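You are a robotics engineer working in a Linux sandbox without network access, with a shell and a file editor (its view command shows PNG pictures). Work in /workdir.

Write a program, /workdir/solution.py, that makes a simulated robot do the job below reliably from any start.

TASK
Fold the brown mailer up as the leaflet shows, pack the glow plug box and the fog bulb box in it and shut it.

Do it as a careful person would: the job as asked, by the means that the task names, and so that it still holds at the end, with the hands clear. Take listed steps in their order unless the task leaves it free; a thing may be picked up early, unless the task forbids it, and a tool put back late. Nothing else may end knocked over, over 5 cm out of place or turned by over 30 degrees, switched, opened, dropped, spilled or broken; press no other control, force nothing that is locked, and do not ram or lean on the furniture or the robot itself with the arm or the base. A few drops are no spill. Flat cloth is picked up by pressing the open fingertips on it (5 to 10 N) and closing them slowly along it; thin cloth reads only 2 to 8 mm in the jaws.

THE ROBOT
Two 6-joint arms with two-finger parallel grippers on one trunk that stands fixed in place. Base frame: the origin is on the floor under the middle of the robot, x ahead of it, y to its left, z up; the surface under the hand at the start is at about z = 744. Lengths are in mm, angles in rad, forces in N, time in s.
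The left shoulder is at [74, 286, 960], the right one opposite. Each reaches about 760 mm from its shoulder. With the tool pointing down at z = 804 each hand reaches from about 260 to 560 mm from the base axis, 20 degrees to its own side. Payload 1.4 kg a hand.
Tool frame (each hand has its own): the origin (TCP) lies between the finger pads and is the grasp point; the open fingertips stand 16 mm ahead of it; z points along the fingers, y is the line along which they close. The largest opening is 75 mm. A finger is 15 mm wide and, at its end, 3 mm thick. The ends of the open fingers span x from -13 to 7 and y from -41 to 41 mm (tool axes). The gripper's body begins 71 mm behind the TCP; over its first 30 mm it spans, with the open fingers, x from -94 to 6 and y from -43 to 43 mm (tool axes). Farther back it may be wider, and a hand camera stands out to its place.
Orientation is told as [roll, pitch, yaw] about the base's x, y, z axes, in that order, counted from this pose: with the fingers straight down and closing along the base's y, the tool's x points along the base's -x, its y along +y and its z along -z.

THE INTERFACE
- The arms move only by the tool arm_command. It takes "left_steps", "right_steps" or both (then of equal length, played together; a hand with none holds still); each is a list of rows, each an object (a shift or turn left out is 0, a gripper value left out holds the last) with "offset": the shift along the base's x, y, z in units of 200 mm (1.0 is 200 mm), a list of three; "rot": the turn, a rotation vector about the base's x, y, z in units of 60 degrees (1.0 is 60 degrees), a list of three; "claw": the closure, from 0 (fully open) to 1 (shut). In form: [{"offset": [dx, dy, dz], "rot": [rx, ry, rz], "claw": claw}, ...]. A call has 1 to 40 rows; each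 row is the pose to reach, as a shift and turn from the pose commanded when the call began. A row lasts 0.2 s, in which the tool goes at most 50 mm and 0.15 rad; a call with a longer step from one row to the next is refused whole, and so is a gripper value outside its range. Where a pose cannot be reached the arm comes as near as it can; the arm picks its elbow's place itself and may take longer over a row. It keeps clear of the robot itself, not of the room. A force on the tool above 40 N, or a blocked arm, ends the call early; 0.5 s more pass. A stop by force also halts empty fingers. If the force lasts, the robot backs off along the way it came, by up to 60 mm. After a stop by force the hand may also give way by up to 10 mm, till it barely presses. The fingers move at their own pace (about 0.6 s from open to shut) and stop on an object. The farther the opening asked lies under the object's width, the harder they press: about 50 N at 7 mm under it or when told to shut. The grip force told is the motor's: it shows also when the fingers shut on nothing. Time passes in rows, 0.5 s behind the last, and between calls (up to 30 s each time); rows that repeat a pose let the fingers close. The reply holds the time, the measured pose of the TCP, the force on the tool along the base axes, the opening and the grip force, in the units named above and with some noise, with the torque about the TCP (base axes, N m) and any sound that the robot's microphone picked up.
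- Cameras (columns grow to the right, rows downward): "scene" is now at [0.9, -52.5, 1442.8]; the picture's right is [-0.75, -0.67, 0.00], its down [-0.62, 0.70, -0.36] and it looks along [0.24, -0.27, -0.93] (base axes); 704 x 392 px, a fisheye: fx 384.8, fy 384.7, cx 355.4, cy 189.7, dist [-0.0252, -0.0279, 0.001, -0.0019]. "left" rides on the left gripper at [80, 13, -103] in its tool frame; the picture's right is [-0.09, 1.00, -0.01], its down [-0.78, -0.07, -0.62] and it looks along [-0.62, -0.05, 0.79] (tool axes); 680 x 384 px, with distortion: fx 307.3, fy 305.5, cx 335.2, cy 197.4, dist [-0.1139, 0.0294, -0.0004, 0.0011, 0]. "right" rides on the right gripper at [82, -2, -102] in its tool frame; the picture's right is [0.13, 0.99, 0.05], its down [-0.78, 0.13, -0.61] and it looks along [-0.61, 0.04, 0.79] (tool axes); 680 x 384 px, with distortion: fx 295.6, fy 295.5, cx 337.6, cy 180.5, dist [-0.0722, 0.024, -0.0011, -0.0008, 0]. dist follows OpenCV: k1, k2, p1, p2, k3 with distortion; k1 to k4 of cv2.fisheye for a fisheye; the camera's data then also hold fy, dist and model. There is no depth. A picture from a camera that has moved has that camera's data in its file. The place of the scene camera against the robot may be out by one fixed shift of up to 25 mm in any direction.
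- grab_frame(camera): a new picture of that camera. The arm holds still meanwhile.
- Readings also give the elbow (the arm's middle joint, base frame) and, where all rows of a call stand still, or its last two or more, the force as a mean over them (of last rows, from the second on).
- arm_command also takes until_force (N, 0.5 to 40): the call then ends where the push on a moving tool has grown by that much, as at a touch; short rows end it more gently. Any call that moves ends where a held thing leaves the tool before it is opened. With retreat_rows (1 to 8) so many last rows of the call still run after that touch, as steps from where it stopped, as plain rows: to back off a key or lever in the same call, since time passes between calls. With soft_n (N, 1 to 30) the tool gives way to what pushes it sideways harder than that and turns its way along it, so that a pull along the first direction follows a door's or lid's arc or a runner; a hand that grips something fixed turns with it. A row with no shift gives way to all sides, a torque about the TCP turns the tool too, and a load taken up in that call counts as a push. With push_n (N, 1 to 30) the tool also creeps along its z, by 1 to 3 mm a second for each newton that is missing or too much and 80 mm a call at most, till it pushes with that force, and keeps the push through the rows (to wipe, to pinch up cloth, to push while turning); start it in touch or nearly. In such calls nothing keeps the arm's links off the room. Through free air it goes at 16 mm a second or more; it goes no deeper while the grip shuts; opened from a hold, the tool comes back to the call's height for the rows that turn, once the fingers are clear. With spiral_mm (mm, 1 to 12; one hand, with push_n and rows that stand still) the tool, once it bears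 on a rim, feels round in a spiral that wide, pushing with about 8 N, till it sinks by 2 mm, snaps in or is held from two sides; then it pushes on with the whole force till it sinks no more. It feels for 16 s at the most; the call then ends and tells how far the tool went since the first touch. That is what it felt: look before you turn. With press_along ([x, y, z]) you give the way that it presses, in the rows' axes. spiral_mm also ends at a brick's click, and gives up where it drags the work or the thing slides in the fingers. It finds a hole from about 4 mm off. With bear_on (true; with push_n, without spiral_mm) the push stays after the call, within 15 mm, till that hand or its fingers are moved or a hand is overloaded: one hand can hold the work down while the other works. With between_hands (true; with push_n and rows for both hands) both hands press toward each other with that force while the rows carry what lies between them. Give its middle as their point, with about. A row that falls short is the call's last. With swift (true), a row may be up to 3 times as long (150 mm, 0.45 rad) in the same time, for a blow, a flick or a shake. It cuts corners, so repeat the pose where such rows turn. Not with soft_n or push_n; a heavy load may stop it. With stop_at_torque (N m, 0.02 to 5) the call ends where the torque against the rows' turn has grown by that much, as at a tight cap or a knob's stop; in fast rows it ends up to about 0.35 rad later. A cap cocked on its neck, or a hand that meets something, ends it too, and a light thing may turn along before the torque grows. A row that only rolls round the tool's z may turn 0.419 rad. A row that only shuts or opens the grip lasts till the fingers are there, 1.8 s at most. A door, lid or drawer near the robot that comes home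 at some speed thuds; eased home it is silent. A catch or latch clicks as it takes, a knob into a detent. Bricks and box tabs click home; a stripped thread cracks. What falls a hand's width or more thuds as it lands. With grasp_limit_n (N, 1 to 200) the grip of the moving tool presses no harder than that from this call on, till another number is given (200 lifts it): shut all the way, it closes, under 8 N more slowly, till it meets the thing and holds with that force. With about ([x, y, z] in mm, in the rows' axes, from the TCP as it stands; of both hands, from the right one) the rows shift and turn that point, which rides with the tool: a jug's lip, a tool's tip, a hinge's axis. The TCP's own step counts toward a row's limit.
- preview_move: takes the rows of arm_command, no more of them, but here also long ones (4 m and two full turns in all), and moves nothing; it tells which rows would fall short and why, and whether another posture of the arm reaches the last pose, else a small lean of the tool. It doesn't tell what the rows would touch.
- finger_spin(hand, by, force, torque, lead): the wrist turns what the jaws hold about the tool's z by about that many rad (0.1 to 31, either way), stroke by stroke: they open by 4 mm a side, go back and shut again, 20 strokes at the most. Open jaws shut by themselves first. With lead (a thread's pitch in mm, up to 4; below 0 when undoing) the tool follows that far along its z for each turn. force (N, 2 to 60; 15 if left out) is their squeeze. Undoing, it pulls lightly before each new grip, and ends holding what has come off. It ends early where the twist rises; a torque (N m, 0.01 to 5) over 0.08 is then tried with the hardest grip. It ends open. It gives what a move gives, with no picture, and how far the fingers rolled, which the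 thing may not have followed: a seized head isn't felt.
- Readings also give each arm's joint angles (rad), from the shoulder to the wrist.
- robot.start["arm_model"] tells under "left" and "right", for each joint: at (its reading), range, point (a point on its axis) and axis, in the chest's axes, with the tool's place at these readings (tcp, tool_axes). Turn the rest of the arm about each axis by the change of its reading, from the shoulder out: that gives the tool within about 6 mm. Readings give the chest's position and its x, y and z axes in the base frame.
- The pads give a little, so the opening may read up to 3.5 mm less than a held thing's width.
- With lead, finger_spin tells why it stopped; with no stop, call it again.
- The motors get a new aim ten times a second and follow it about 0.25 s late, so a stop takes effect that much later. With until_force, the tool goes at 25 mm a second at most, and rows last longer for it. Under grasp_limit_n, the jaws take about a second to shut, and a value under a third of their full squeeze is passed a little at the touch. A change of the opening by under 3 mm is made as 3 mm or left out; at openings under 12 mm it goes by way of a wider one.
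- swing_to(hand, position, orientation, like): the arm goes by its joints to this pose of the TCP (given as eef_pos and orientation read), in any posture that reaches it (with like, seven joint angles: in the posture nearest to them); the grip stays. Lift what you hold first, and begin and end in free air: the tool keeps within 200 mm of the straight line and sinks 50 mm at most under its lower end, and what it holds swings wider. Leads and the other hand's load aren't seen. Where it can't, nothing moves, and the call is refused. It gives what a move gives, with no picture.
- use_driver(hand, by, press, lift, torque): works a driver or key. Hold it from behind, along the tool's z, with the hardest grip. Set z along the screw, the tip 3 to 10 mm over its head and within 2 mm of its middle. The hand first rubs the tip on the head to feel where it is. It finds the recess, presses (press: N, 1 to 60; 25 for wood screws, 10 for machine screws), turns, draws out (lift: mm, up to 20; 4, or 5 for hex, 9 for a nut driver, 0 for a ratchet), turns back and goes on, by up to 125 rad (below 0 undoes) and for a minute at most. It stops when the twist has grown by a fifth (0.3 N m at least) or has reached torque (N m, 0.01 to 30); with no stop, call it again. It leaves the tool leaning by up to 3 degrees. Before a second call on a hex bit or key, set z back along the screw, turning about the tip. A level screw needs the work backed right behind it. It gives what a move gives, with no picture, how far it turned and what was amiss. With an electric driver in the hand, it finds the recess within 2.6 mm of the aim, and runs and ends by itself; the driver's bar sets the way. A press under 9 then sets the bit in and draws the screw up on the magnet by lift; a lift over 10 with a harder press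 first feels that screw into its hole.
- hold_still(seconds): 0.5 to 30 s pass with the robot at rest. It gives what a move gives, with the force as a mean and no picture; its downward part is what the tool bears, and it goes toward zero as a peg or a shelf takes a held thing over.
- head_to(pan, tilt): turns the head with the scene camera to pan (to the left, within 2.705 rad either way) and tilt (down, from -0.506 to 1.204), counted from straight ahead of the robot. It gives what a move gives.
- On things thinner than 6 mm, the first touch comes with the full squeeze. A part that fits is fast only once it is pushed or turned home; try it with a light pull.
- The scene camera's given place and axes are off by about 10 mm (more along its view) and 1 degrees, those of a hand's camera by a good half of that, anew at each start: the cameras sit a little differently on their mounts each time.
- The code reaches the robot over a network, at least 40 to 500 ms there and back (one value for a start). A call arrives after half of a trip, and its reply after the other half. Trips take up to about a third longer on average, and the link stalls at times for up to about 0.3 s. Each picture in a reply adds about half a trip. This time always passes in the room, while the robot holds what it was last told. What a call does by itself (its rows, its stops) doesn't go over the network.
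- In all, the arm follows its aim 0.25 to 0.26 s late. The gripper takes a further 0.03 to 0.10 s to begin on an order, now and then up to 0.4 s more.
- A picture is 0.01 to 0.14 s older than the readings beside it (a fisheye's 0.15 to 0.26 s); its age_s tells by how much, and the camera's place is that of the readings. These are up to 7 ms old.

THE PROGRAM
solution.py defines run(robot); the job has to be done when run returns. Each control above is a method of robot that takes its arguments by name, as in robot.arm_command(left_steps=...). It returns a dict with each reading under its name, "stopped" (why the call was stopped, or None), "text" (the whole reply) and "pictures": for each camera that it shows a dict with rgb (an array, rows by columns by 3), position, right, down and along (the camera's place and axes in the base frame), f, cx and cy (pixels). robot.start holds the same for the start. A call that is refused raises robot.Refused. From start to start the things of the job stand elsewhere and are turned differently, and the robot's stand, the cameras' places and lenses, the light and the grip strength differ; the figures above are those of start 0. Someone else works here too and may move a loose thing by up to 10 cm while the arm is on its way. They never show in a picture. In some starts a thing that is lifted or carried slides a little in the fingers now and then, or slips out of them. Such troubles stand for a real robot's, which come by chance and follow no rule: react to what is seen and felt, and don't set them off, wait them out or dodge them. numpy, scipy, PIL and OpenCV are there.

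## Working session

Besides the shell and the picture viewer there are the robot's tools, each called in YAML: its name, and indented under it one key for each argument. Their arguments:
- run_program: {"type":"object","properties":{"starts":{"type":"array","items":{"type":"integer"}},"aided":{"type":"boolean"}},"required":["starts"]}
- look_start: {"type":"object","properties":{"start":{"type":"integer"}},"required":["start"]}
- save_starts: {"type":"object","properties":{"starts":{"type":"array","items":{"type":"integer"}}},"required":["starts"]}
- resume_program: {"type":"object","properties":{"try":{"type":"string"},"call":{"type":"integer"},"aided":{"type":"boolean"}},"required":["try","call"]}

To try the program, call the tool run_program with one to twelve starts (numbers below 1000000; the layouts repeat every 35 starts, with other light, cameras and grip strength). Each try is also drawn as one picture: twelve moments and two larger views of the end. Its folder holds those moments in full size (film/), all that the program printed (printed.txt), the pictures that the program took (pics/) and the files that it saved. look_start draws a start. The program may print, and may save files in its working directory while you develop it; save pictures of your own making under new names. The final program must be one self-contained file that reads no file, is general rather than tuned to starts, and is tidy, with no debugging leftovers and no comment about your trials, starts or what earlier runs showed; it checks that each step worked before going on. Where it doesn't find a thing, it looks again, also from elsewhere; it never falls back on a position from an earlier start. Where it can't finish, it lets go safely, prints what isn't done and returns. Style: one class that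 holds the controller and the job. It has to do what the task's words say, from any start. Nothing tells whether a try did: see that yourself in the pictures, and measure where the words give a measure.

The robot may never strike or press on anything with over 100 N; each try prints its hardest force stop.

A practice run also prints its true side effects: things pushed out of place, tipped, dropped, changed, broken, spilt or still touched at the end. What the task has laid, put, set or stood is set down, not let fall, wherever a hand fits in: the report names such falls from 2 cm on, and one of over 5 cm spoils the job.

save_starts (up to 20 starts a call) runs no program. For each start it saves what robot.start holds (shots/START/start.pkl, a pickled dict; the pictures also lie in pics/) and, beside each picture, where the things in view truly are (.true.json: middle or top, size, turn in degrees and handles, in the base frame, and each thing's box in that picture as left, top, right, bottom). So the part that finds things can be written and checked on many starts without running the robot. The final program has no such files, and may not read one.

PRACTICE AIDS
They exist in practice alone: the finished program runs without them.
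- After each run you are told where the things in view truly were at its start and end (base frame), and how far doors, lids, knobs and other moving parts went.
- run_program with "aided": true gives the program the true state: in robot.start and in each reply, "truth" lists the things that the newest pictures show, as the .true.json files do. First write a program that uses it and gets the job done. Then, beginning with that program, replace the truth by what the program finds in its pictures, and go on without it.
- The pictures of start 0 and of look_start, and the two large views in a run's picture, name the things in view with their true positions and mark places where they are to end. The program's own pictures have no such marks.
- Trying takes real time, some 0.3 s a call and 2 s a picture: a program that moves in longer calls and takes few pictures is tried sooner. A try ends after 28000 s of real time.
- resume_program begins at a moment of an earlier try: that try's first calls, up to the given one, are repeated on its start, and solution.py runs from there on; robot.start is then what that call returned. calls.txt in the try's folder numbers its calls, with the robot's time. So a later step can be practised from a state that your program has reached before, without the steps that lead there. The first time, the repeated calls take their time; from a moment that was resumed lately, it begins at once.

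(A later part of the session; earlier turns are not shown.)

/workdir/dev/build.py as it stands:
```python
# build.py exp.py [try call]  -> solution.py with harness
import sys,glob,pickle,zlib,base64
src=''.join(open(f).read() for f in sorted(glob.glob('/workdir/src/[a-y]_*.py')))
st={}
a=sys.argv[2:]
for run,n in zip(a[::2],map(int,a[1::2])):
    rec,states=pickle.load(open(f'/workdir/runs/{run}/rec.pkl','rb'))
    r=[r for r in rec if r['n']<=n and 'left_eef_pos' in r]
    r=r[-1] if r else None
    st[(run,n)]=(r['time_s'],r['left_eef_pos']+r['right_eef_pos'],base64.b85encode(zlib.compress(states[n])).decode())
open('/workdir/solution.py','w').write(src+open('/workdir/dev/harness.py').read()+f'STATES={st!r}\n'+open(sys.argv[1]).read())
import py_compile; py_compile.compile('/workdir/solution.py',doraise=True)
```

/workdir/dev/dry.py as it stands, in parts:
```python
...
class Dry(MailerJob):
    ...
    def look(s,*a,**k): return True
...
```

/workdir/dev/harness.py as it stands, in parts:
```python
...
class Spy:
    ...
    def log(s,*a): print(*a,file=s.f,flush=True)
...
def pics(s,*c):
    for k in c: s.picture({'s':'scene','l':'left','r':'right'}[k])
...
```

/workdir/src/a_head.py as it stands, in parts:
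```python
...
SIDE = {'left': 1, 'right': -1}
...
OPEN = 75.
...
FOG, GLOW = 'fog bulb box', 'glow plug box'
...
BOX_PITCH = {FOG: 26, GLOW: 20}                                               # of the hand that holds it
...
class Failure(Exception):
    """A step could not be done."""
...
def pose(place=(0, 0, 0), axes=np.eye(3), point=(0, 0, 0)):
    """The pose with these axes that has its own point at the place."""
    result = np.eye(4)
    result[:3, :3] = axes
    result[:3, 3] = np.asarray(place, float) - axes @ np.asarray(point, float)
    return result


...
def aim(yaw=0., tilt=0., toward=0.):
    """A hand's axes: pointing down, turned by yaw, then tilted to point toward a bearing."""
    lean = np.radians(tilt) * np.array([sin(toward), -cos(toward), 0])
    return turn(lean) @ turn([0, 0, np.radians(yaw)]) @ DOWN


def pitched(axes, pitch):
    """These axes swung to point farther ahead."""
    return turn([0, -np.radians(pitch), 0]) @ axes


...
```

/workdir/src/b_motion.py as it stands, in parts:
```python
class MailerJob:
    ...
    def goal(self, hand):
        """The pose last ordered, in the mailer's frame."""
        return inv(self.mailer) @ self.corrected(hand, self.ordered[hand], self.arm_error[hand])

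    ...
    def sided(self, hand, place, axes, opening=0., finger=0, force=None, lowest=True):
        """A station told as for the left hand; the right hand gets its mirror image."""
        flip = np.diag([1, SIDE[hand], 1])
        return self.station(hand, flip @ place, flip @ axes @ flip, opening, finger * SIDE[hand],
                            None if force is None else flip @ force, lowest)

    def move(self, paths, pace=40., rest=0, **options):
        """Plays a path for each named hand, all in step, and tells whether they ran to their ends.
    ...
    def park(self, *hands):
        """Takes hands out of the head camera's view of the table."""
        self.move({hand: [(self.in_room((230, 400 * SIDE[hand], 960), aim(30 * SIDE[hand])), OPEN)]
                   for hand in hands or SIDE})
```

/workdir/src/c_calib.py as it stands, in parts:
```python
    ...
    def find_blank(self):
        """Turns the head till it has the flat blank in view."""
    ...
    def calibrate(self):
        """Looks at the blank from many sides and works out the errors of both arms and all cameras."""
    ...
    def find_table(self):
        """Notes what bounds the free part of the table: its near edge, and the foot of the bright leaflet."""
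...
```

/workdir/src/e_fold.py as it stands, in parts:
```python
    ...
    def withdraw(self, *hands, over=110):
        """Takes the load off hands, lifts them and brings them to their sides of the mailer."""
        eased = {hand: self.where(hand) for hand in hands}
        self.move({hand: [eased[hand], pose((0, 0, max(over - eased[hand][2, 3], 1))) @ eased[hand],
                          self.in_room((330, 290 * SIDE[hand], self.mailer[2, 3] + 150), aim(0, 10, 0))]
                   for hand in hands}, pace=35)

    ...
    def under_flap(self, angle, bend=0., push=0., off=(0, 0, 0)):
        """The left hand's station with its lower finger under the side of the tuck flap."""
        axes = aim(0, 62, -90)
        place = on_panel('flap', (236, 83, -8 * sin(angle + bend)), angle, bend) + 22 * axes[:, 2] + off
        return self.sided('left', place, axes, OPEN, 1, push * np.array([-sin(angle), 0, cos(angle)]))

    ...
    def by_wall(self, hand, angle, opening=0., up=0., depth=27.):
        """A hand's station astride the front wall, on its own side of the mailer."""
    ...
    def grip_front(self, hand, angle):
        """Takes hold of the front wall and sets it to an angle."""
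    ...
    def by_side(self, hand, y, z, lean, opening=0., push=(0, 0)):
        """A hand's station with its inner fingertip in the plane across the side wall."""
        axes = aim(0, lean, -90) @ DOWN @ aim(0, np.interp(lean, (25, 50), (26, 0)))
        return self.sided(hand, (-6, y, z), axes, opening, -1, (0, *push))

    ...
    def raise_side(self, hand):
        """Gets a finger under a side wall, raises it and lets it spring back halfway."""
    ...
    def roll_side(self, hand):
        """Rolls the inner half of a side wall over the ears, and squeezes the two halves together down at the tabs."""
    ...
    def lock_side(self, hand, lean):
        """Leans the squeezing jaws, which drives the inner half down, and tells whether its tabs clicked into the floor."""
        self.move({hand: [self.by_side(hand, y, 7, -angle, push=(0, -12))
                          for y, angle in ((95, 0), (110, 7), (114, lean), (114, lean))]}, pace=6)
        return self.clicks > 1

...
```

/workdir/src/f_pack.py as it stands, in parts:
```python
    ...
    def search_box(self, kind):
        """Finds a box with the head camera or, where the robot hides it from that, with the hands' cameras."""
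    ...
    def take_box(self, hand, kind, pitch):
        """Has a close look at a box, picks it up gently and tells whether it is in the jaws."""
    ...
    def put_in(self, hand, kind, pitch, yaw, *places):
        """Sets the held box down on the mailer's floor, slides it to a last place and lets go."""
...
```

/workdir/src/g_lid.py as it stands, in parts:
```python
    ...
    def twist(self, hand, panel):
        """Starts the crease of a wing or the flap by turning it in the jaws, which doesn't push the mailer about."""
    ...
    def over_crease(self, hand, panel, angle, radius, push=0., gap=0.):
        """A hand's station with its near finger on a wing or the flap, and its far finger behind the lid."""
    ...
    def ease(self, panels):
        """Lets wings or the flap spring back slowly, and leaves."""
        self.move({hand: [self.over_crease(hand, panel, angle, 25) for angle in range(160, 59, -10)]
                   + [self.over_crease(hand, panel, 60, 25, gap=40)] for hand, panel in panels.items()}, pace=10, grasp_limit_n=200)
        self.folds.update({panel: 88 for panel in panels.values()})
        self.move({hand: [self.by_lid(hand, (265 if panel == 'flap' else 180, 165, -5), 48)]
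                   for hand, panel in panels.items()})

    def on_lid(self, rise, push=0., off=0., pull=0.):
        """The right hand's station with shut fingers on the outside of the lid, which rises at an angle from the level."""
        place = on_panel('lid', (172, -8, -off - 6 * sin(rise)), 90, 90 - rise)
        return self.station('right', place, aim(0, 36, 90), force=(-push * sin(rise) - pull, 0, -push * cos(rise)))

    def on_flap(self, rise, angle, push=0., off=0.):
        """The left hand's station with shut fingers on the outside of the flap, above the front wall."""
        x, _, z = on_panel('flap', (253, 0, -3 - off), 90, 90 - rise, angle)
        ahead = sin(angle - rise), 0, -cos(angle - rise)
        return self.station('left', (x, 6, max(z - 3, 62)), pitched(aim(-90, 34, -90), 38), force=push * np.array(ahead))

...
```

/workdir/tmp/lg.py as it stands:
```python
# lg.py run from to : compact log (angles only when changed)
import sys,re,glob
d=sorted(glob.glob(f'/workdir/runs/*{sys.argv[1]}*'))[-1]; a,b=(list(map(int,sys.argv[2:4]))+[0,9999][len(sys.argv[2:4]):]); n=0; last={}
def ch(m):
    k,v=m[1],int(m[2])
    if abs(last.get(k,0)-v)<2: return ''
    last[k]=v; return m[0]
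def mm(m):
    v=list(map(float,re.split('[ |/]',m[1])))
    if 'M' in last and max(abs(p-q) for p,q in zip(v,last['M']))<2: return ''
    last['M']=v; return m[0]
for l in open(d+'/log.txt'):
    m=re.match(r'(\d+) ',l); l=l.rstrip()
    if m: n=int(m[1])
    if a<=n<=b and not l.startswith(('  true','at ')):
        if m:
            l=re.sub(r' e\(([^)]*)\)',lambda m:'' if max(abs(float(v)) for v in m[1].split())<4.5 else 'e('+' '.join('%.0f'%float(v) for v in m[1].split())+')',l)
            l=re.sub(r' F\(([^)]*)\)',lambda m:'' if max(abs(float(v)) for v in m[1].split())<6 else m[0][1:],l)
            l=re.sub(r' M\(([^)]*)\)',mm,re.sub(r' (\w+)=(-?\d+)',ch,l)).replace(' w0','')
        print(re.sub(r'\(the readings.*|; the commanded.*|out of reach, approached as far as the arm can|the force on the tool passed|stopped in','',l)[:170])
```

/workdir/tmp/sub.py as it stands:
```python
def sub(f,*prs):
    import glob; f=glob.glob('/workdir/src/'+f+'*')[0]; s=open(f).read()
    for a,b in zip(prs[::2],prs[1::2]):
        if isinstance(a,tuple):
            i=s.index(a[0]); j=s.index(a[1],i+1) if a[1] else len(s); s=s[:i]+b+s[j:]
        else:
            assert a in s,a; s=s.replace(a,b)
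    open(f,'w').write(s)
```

View /workdir/runs/076_start34/film.png

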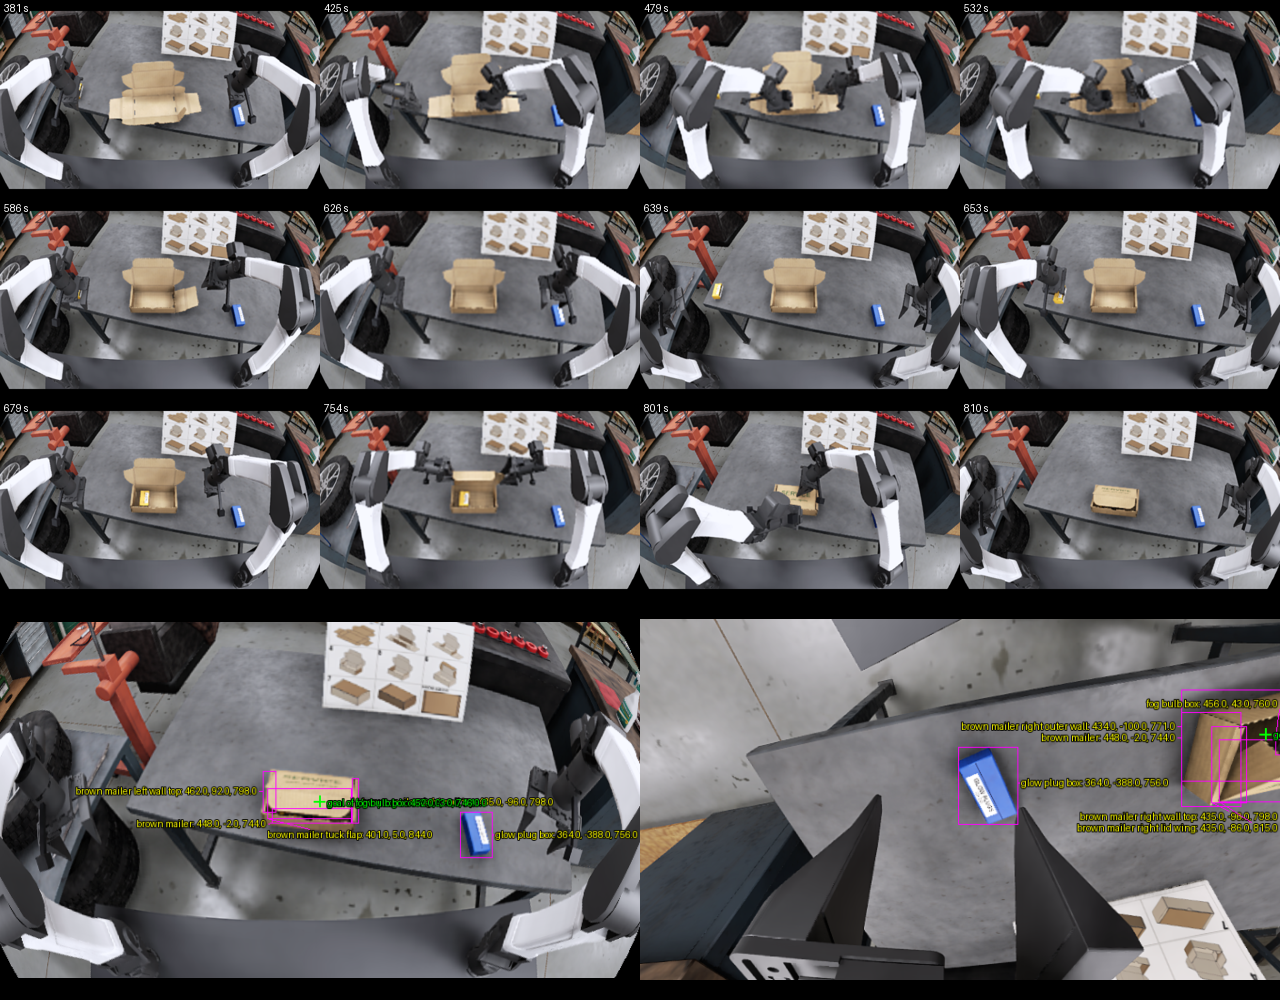

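```bash
cd /workdir
python3 tmp/lg.py 068_start10 314 330; for r in 055 056; do tail -14 runs/${r}_start10/solution.py | grep -v STATE | cut -c1-200 | tail -9;  python3 tmp/lg.py ${r}_start10 | grep -E "wt=|iw=|click"; done; grep -n "def roll_side" -A26 runs/056_start10/solution.py | tail -14 | cut -c1-200
```

```text
314 l(34 7 197) r(88 -8 118) M(-8 -3 2|-0/0) B=91 llw=104 L=-3 rlw=95 T=85
315 l(-8 12 133)e(7 -3 11)F(-7 2 10) r(23 -10 115)e(18 2 -3)F(9 2 1) L=18 T=117
317 l(-32 9 95)e(-6 -0 -4) r(-1 -13 92)e(10 4 2)F(6 2 4) M(-3 -6 2|-1/0) L=56
319 l(-42 8 75)e(-5 2 -5) r(-8 -14 72)e(8 6 4) L=73 T=113
321 l(-92 8 100) r(-10 -16 62)e(4 5 5) M(-8 -9 2|-1/0) L=81 T=98
322 r(-8 -29 33)e(1 17 20)F(-2 -1 13) L=91 T=89
324 r(-8 -8 118)
326 l(-201 392 215) w75 r(-232 -407 215) w75
t= 765.1
        for F in (4,14,26):
            s.move({h:[P(57,F)]},pace=6,rest=1)
        s.pics('l')
        s.move({h:[P(57),P(80)]},pace=10)
        view()
        s.move({h:[s.by_side(h,78,70,0,34),s.by_side(h,78,10,0,34),s.by_side(h,95,10,0)]},pace=20,rest=2)
        for l in (-6,-12,0): s.move({h:[s.by_side(h,95,10,l,push=(0,-8))]},pace=10,rest=1)
        s.move({h:[s.by_side(h,78,10,0,34),s.by_side(h,78,70,0,34)]},pace=20)
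        view()
218 l(9 89 70) w70 M(-5 -2 2|-1/0) B=86 F=86 lfe=90 liw=108 llw=-8 low=90 lwt=70
228 l(-7 95 13)e(2 3 7)F(-3 2 19) w9 liw=112 lwt=68
229 l(-19 98 6)e(12 0 12)F(-3 7 24) w11 liw=102 lwt=78
230 l(-17 94 6)e(9 3 12)F(-4 9 23) w15 M(-2 -4 2|-1/0) liw=91 lwt=90 !! heard: click, click
232 l(-7 95 73) w34 lwt=88
class Dev(MailerJob):
    def main(s):
        h='right'
        for k in range(2):
            s.move({h:[s.by_side(h,86,26,0,16),s.by_side(h,86,9,0,16)]},pace=10,rest=1)
            s.move({h:[s.by_side(h,95,9,0)]},pace=10,rest=1)
            for l in (-6,-12,-17,0):
                s.move({h:[s.by_side(h,95,9,l,push=(0,-8))]},pace=10,rest=1)
        s.move({h:[s.by_side(h,78,10,0,34),s.by_side(h,78,70,0,34)]},pace=20)
187 r(-7 -94 12) w16 M(-6 -2 3|-1/1) B=81 F=88 rbe=90 rfe=90 riw=114 row=90 rwt=57
188 r(-7 -95 12) w8 riw=120 rwt=59
189 r(-21 -97 3)e(15 5 9)F(-2 -7 12) w9 M(-4 0 3|-1/0) riw=117 rwt=63
190 r(-19 -94 4)e(13 5 8)F(-2 -12 12) w13 M(-3 5 2|-2/0) riw=113 rwt=67
191 r(-18 -92 3)e(10 2 8)F(-4 -13 13) w17 riw=110 rwt=71
192 r(-22 -100 3)e(17 8 8)F(2 5 8) w8 M(-5 4 2|-1/0) riw=120 rwt=59
193 r(-7 -94 12) w16 M(-5 -3 5|-1/1) riw=114
194 r(-7 -95 12) w8 riw=118 rwt=62
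195 r(-21 -97 3)e(11 6 6)F(0 -4 7) w9 M(-4 1 3|-2/0) riw=115 rwt=64
196 r(-19 -94 4)e(11 6 6)F(-2 -12 11) w12 M(-2 5 4|-2/1) riw=110 rwt=70
197 r(-18 -92 3)e(7 3 6)F(-6 -16 12) w16 B=83 riw=108 rwt=72
198 r(-22 -100 3)e(13 6 5) w8 M(-6 2 3|-1/0) riw=120 rwt=60
199 r(-7 -95 73) w34 M(-5 -7 5|-2/2) B=80 low=2 rbe=86 rfe=88 riw=70 row=75 rwt=39
751-        self.move({hand: [self.by_side(hand, 95, z, 0)]}, rest=2)
752-
753-# ======================= development harness =======================
754-import pickle, base64, zlib, copy, traceback, time
755-np.set_printoptions(precision=1,suppress=True,linewidth=220)
756-SHORT={'front wall':'F','back wall':'B','lid':'L','tuck flap':'T'}
757-class Spy:
758-    def __init__(s,robot):
759-        s.r=robot; s.start=robot.start; s.Refused=robot.Refused; s.n=N0; s.f=open('log.txt','w'); s.T={}; s.rec=[]; s.states={}; s.job=None; s.fresh=[]; s.take(robot.start)
760-    def log(s,*a): print(*a,file=s.f,flush=True)
761-    def take(s,r):
762-        s.fresh=[]
763-        for t in r.get('truth',[]) or []:
764-            k=t['name'].replace('brown mailer','').strip() or 'M'; s.T[k]=t; s.fresh.append(k)
```

```bash
cd /workdir && cat > tmp/t.py <<'E'
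from sub import sub
sub('e_', ("    def lock_side", "    def by_ears"),
'''    def lock_side(self, hand):
        """Leans the squeezing jaws, which drives the inner half down, till its tabs have clicked into the floor and sit home."""
        for _ in range(4):
            clicked = self.clicks > 1
            self.move({hand: [self.by_side(hand, y, 7, -lean, push=(0, -12)) for y, lean in ((95, 0), (95, 0), (110, 7), (114, 20), (114, 20))]}, pace=6)
            self.move({hand: [self.by_side(hand, y, 7, -lean, opening)
                              for y, lean, opening in ((100, 16, 22), (92, 10, 26), (91, 0, 24), (95, 0, 0))]}, pace=12, rest=2)
            if clicked:
                break
        self.move({hand: [self.by_side(hand, y, z, 0, opening)
                          for y, z, opening in ((78, 8, 34), (78, 12, 34), (45, 30, OPEN), (45, 95, OPEN))]}, pace=20)
        self.withdraw(hand)
        return self.clicks > 1

''')
sub('h_', ("        if not self.lock_side('left', 20)", "        self.look()\n        self.grip_front('left', 88)"), "        if not self.lock_side('left'): raise Failure('left')\n",
 ("        if not self.lock_side('right', 20)", "    def fold_lid"), "        if not self.lock_side('right'): raise Failure('right')\n\n",
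 ("        log(self.take_box(hands[FOG]", None),
'''        for kind, hand in sorted(hands.items()):
            for _ in range(4):
                if self.take_box(hand, kind, BOX_PITCH[kind]):
                    if kind == FOG:
                        width = self.reading[hand + '_gripper_width'] + 1
                        way = 0, (4, -side * (64 - width / 2))
                    else:
                        way = -90 * side, (-3, side * (26 + width) / 2), (3, side * width / 2)
                    if self.put_in(hand, kind, BOX_PITCH[kind], *way):
                        break
                self.park(hand)
                self.search_box(kind)
            else:
                raise Failure(f'the {kind} is not packed')
''')
sub('g_', "self.move(ways, pace=12, grasp_limit_n=200)", "self.move(ways, pace=12)",
 "for angle in range(120, 181, 10)]},", "for angle in range(120, end + 1, 10)]},",
 "push, start = 4 if panel == 'flap' else 2.5, self.folds[panel]", "(push, end), start = (4, 130) if panel == 'flap' else (2.5, 180), self.folds[panel]",
 "self.folds[panel] = 172", "self.folds[panel] = min(end, 172)",
 "for angle in range(160, 59, -10)]\n", "for angle in np.linspace(self.folds[panel] - 12, 55, 11)]\n",
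 "self.over_crease(hand, panel, 60, 25, gap=40)", "self.over_crease(hand, panel, 55, 25, gap=40)",
 "{panel: 88 for panel in panels.values()}", "{panel: .53 * self.folds[panel] for panel in panels.values()}",
 "(172, -8, -off", "(172, -2, -off", "(x, 6, max(z - 3, 62))", "(x, 0, max(z - 3, 62))",
 ("        for steps in (((start", "            self.move({'left': [self.on_flap(rise"),
'''        for steps in (((start, flap, 0, 0), (start, 110, 1, 3), (start - 10, 120, 3, 4), (66, 120, 4, 4)),
                      ((56, 120, 4.5, 4), (46, 120, 4.5, 4), (36, 120, 4.5, 4)), ((28, 118, 4.5, 4), (22, 116, 4.5, 4), (17, 110, 4.5, 4))):
''')
E
cd tmp && python3 t.py && cd .. && cat > tmp/e.py <<'E'
class Dev(MailerJob):
    def main(s):
        self=s
        log(self.lock_side('left'))
        self.look()
        self.grip_front('left', 88)
        self.look()
        self.roll_side('right')
        self.move({'left': [self.by_wall('left', 88, 36, up) for up in (0, 0, 45, 70)]}, pace=16)
        self.withdraw('left')
        log(self.lock_side('right'))
        for f in 'pack fold_lid shut_lid'.split():
            log('#',f); getattr(s,f)(); s.look()
        s.move({'right':[s.on_lid(0,off=o) for o in (0,20,60)]},pace=8); s.pics('l'); s.park(); s.look()
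E
python3 dev/dry.py 425 0 "{'back':90,'front':90,'lid':0,'flap':70}" "log=print;s.shut_lid()"; python3 dev/dry.py 405 0 "{'back':90,'front':90,'lid':0,'flap':70}" "log=print;s.shut_lid()"; sed -n 40,70p dev/dry.py; python3 dev/build.py tmp/e.py 076_start34 240
```

```text
X 425.0
 1 shut_lid hands 28@15/16
 2 shut_lid hands 20@8/10
 3 shut_lid hands 19@2/7
 4 shut_lid hands 22@0/8
 5 shut_lid r.finger~lid 6@4/6
X 405.0
 1 shut_lid hands 28@15/16
 2 shut_lid hands 20@8/10
 3 shut_lid hands 19@2/7
 4 shut_lid hands 23@0/8
 5 shut_lid r.finger~lid 6@4/6
    def report(s):
        for i,(name,hands,rows,f0,M) in enumerate(s.calls):
            f1=s.calls[i+1][3] if i+1<len(s.calls) else s.folds; n=len(rows['left']); bad={}
            def note(key,v,lim,k):
                if v<lim and v<bad.get(key,(99,))[0]: bad[key]=(v,k)
            for k in sorted({*range(0,n,2),n-1}):
                for h in hands: note(h[0]+' room',100*joints_for(h,rows[h][k][0])[1],5,k)
                if FF: continue
                W={h:world(h,*rows[h][k]) for h in SIDE}; u=(k+1)/n
                P=panel_poses({p:(1-u)*f0.get(p,0)+u*f1.get(p,0) for p in PANELS}); names=[p for p in PP for _ in PP[p]]
                tree=cKDTree(np.vstack([carry(M@P[p],PP[p]) for p in PP]))
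                note('hands',cKDTree(np.vstack(list(W['left'].values()))).query(np.vstack(list(W['right'].values())),distance_upper_bound=40)[0].min(),28,k)
                for h in SIDE:
                    for part,pts in W[h].items():
                        d,j=tree.query(pts,distance_upper_bound=15)
                        if d.min()<15 and (part,names[j[d.argmin()]])!=('finger','front'): note(f'{h[0]}.{part}~{names[j[d.argmin()]]}',d.min(),10,k)
                        note(f'{h[0]}.{part}~beam',norm(np.maximum(0,np.maximum(pts-[156,360,920],[-100,-360,860]-pts)),axis=1).min(),30,k)
                        note(f'{h[0]}.{part}~table',pts[:,2].min()-748,12,k)
            if bad: print('FF'*FF,i,name,'; '.join(f'{k} {v:.0f}@{r}/{n}' for k,(v,r) in bad.items()))
if __name__=='__main__':
  for X in map(float,sys.argv[1].split(',')):
    print('X',X)
    for FF in (0,1):
        s=Dry(X,float(sys.argv[2]),eval(sys.argv[3])); exec(sys.argv[4]); s.report()
```

```bash
cd /workdir && cat > tmp/t.py <<'E'
from sub import sub
sub('g_', "aim(0, 36, 90)", "aim(0, 44, 90)")
E
cd tmp && python3 t.py && cd .. ; python3 dev/dry.py 405,440 0 "{'back':90,'front':90,'lid':0,'flap':70,'left wing':90,'right wing':90}" "log=print;s.shut_lid()"; python3 dev/build.py tmp/e.py 076_start34 240
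```

```text
X 405.0
 1 shut_lid r.finger~lid 9@14/16
 5 shut_lid r.finger~lid 1@4/6
X 440.0
 1 shut_lid r.finger~lid 9@14/16
 5 shut_lid r.finger~lid 1@4/6
```

resume_program:
  try: "076_start34"
  call: 240
  aided: true

```text
start 34: the program ran to its end; ended at 829 s after 99 calls; force stops 0; side effects: none; picture: runs/077_start34/film.png
truly, at the start (base frame, mm): brown mailer middle [430.0, -95.0, 744.0], turned -127.0 degrees; glow plug box middle [399.0, -393.0, 756.0], turned 30.0 degrees; brown mailer inside top [433.0, -97.0, 746.0], turned -127.0 degrees; fog bulb box middle [671.0, 24.0, 757.0], turned -78.0 degrees; brown mailer right inner wall middle [318.0, -242.0, 744.0], turned to 0.0 degrees (shut 90.0, open 0.0); brown mailer right wall top middle [336.0, -218.0, 744.0], turned to 0.0 degrees (shut 90.0, open 0.0); brown mailer left front ear middle [437.0, 50.0, 744.0], turned to -0.0 degrees (shut 90.0, open 0.0); brown mailer right back ear middle [422.0, -240.0, 744.0], turned to 0.0 degrees (shut 90.0, open 0.0); brown mailer right lid wing middle [497.0, -280.0, 744.0], turned to 0.0 degrees (shut 90.0, open 0.0); brown mailer right outer wall middle [354.0, -194.0, 744.0], turned to -0.0 degrees (shut 90.0, open 0.0)
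truly, at the end (base frame, mm): brown mailer left wall top middle [459.0, 105.0, 798.0], turned to 82.6 degrees (shut 90.0, open 0.0); brown mailer right wall top middle [462.0, -85.0, 797.0], turned to 87.3 degrees (shut 90.0, open 0.0); brown mailer right outer wall middle [462.0, -89.0, 771.0], turned to 89.5 degrees (shut 90.0, open 0.0); brown mailer left inner wall middle [459.0, 101.0, 772.0], turned to 96.6 degrees (shut 90.0, open 0.0); brown mailer right inner wall middle [462.0, -82.0, 772.0], turned to 91.9 degrees (shut 90.0, open 0.0); brown mailer right lid wing middle [462.0, -75.0, 776.0], turned to 96.0 degrees (shut 90.0, open 0.0)
truly, parts that move: brown mailer right inner wall turns from 90 (shut) to 0 (open) degrees: 0 at the start, 0 to 102.6 on the way, 91.9 at the end; brown mailer right wall top turns from 90 (shut) to 0 (open) degrees: 0 at the start, 0 to 97.3 on the way, 87.3 at the end; brown mailer left front ear turns from 90 (shut) to 0 (open) degrees: -0 at the start, -0 to 95.2 on the way, 89.5 at the end; brown mailer right back ear turns from 90 (shut) to 0 (open) degrees: 0 at the start, 0 to 91.9 on the way, 89.5 at the end; brown mailer right lid wing turns from 90 (shut) to 0 (open) degrees: 0 at the start, -0.9 to 172 on the way, 96 at the end; brown mailer right outer wall turns from 90 (shut) to 0 (open) degrees: -0 at the start, -0 to 90.5 on the way, 89.5 at the end; brown mailer right front ear turns from 90 (shut) to 0 (open) degrees: 91.2 at the start, 89.5 to 91.2 on the way, 89.5 at the end; brown mailer front wall turns from 90 (shut) to 0 (open) degrees: 86.8 at the start, 82.7 to 89.6 on the way, 89.1 at the end
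```

```bash
cd /workdir && python3 tmp/lg.py 077_start34 | grep -v "^2[0-9][0-9] [lr]([-0-9 ]*) w[0-9]*$"
```

```text
from 076_start34 240
241 l(-23 108 -4)e(20 -20 12)F(-5 6 25) w14 M(12 -6 -2|-0/0) B=90 F=83 lbe=90 lfe=90 liw=99 low=90 lwt=81 L=-7 !! heard: click, click
242 l(-7 95 10) w9 M(8 6 -1|-0/0) F=86 liw=101 lwt=79
243 l(-23 108 -4)e(17 -32 9)F(-0 5 20) w11 M(14 -18 -2|-0/0) liw=95 lwt=86 row=31
244 l(-7 95 10) w9 M(12 7 0|-1/0) liw=97 lwt=84
245 l(-7 82 98) w75 M(12 7 -2|-1/0)
246 l(-124 282 150) w75 rbe=91 rfe=91
True
248 l(-61 61 71) w46 M(9 2 -2|0/0)
250 l(-57 61 27) w3 M(10 0 -2|0/0)
252 r(-8 -182 29) M(9 2 -2|1/0)
253 r(-7 -100 94) riw=2 row=86 rwt=3
254 r(-10 -84 31) w38 M(9 4 -2|1/0) riw=31 row=88 rwt=97
255 r(-7 -95 10) w9 F=88 riw=103 row=90 rwt=78
258 r(-22 -108 -4)e(20 36 11)F(-2 -5 19) w11 M(18 29 -2|-0/0) riw=96 rwt=85 !! heard: click, click
259 r(-7 -95 10) w9 M(12 0 1|1/0) L=-5
260 r(-22 -108 -4)e(15 37 8)F(-4 -6 19) w11 M(18 30 -2|1/0) F=90 riw=92 rwt=89
261 r(-7 -95 10) w9 M(13 -2 -2|2/0)
262 r(-7 -82 98) w75 rwt=87
True
# pack
264 l(-241 381 216) w74 r(-205 -419 216) w75
in hand [(array([ 1.3,  2. , -5.5, -0.2,  1.2, -0.5]), np.float64(1.037638517370985)), (array([-29. ,  37.1,  78.6,  -4.8,  13. ,  -5.1]), np.float64(91.66265784626884)),
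275 l(4 42 90) w39 M(9 2 -2|1/0)
in hand [(array([ 4.1, -1.5, -3.7, -3.2,  4.1, -1.5]), np.float64(3.8396823566825673))]
289 r(1 -22 14) w46 M(15 3 -2|2/0) L=-7
# fold_lid
294 r(56 -70 79) w51 M(10 2 -2|-0/0)
296 r(47 -94 34)e(5 22 38)F(2 1 16) w2
297 l(48 63 188) w43 L=2
299 l(26 63 171) w3 M(8 2 -2|1/0) T=66
300 l(35 63 184) w3 T=31
301 l(25 113 198) w30
302 l(56 1 205) w17
303 l(42 7 149)e(0 -5 6) w45 T=112
304 l(43 6 141)e(-8 -2 3)F(-6 2 1) w34 T=124
305 l(56 1 215) w10 T=66
306 l(51 166 209)
307 l(52 109 111) w44
308 l(52 109 111) w2
309 l(32 94 110) w2 M(6 1 -2|2/0) llw=68
310 l(41 105 111) w2 llw=31 rlw=2
311 l(14 148 125) w30
312 l(63 127 110) w12
313 l(44 76 112) w45 llw=109
314 l(51 58 109) w6 llw=172
315 l(42 82 65)e(6 -19 37)F(-2 1 17) w6
316 r(52 -165 113) w40 M(5 2 -2|-0/0)
317 r(53 -109 111) w44
318 r(53 -109 111) w2
319 r(32 -94 110) w2 rlw=69
320 r(41 -105 111) w2 rlw=31
321 r(14 -148 125) w30
322 r(63 -127 110) w18
323 r(44 -76 112) w45 rlw=109
324 r(51 -58 109) w7 M(8 1 -2|2/0) rlw=172
325 l(46 69 87)e(1 -8 18)F(-2 0 6) w6 r(46 -69 87)e(3 8 19)F(-2 -2 8) w6 L=4
326 l(63 138 110) w11 r(63 -138 110) w10 M(6 2 -2|1/0) llw=104 L=-3 rlw=96
327 l(57 166 124) r(57 -166 124)
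# shut_lid
329 l(45 1 205) r(88 -2 118) M(9 2 -2|0/0)
330 l(-6 7 133)e(5 -5 8) r(25 -3 114)e(13 -1 -1) B=92 L=22 T=114
331 l(-29 4 97)e(-10 -1 -6) r(-1 -7 91)e(12 3 3) L=54
332 l(-38 3 78)e(-13 1 -12) r(-8 -9 70)e(11 4 7)F(6 -0 4) L=72 T=102
333 l(-88 3 103) r(-9 -10 60)e(3 4 5) M(3 1 -2|0/0) L=84 T=96
334 r(-8 -23 29)e(0 15 24)F(-2 -3 15) L=91 T=88
336 r(-8 -2 118) M(7 5 -2|0/0)
338 l(-219 398 216) w75 r(-230 -402 216) w75
t= 829.1
```

```bash
cd /workdir
cat > tmp/t.py <<'E'
from sub import sub
sub('g_', ("    def shut_lid", None),
'''    def square_wing(self, hand):
        """Pushes a wing that has stayed too far in back out."""
        axes = pitched(aim(-90, 12, -90), 38)
        self.move({hand: [self.sided(hand, (x, y, 125), axes) for x, y in ((-30, 165), (-25, 58))]})
        self.move({hand: [self.sided(hand, (x, y, 125), axes) for x, y in ((24, 58), (24, 79), (24, 79), (24, 68), (-30, 68))]}, pace=12)
        self.move({hand: [self.sided(hand, (-40, 165, 150), axes)]})

    def shut_lid(self):
        """One hand bends the flap in while the other presses the lid down, so the mailer is caught between them."""
        start, flap = 90 - self.folds['lid'], self.folds['flap']
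        self.move({'left': [pose((0, y, 0)) @ self.on_flap(start, flap, off=22)[0] for y in (150, 0)],
                   'right': [pose((0, y, 0)) @ self.on_lid(start, off=22)[0] for y in (-150, 0)]})
        steps = ([(start, flap, 0, 0), (start, 110, 1, 3), (start - 10, 120, 3, 4)]
                 + [(rise, 126, 4.5, 4) for rise in (66, 56, 46, 36, 28) if rise < start - 10] + [(22, 124, 4.5, 4), (17, 116, 4.5, 4)])
        self.move({'left': [self.on_flap(rise, angle, push) for rise, angle, _, push in steps],
                   'right': [self.on_lid(rise + 2, press) for rise, _, press, _ in steps]}, pace=7)
        self.move({'left': [pose(by) @ self.goal('left') for by in ((-30, 0, 6), (-50, 0, 25))],
                   'right': [self.on_lid(rise, 5) for rise in (15, 12)]}, pace=10)
        self.move({'right': [self.on_lid(rise, push) for rise, push in ((6, 5), (0, 5), (0, 12), (0, 0))] + [self.on_lid(0, off=25)]}, pace=6)
        self.folds.update(lid=90, flap=90)
        self.withdraw(*SIDE)

''')
sub('h_', "        self.ease({hand: hand + ' wing' for hand in SIDE})\n", "        self.ease({hand: hand + ' wing' for hand in SIDE})\n        self.look()\n        for hand in SIDE:\n            if self.folds[hand + ' wing'] > 98:\n                self.square_wing(hand)\n",
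"            self.raise_side(hand)\n            self.withdraw(hand)\n","            self.raise_side(hand)\n            self.withdraw(hand)\n            self.look()\n",
"        self.twist('left', 'flap')","        self.look()\n        self.twist('left', 'flap')",
"        self.twist('left', 'left wing')","        self.look()\n        self.twist('left', 'left wing')",
"        self.twist('right', 'right wing')","        self.look()\n        self.twist('right', 'right wing')")
sub('e_',"        angles = np.arange(0, 61, 10)\n","        self.look()\n        angles = np.arange(0, 61, 10)\n",
"        self.withdraw('left')\n        self.move({'left': [self.under_flap(6, off","        self.withdraw('left')\n        self.look()\n        self.move({'left': [self.under_flap(6, off")
E
cd tmp && python3 t.py && cd .. ; python3 dev/dry.py 405,440 0 "{'back':90,'front':90,'lid':0,'flap':66,'left wing':104,'right wing':104}" "log=print;s.move({h:[s.by_lid(h,(180,165,-5),48)] for h in SIDE});s.square_wing('left');s.square_wing('right');s.shut_lid()"
cat > tmp/efull.py <<'E'
class Dev(MailerJob):
    def main(s):
        s.find_blank(); log('cal',s.calibrate()); s.look(); s.find_table()
        for f in 'make_room raise_front raise_back square_up set_back fold_ears roll_sides pack fold_lid shut_lid'.split():
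            log('#',f); getattr(s,f)(); s.look()
        s.park(); s.look()
E
python3 dev/build.py tmp/efull.py
```

```text
X 405.0
 2 square_wing l.finger~flap 4@4/15
 5 square_wing r.finger~flap 4@4/15
 8 shut_lid r.finger~lid 0@18/30; r.body~lid 0@28/30; l.finger~flap 8@10/30; r.body~right wing 0@26/30; r.body~flap 1@12/30; r.finger~flap 1@22/30; r.finger~right wing 1@24/30; r.wrist~flap 1@29/30
 9 shut_lid r.finger~lid 0@2/8; r.body~right wing 0@4/8; r.wrist~flap 1@0/8; r.body~flap 1@2/8; r.finger~right wing 1@7/8
 10 shut_lid r.finger~right wing 1@0/12; r.body~right wing 0@2/12; r.wrist~flap 2@0/12; r.finger~lid 0@4/12; r.cam~flap 7@2/12; r.body~lid 1@4/12
 11 withdraw l.cam~beam 26@8/20
X 440.0
 2 square_wing l.finger~flap 4@4/15
 5 square_wing r.finger~flap 4@4/15
 8 shut_lid r.finger~lid 0@18/30; r.body~lid 0@28/30; l.finger~flap 8@10/30; r.body~right wing 0@26/30; r.finger~flap 0@12/30; r.body~flap 1@12/30; r.finger~right wing 0@20/30; r.wrist~flap 1@29/30
 9 shut_lid r.finger~lid 0@2/8; r.body~right wing 0@4/8; r.wrist~flap 1@0/8; r.body~flap 1@2/8; r.finger~right wing 1@7/8
 10 shut_lid r.finger~right wing 1@0/12; r.body~right wing 0@2/12; r.wrist~flap 2@0/12; r.finger~lid 0@4/12; r.cam~flap 7@2/12; r.body~lid 1@4/12
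```

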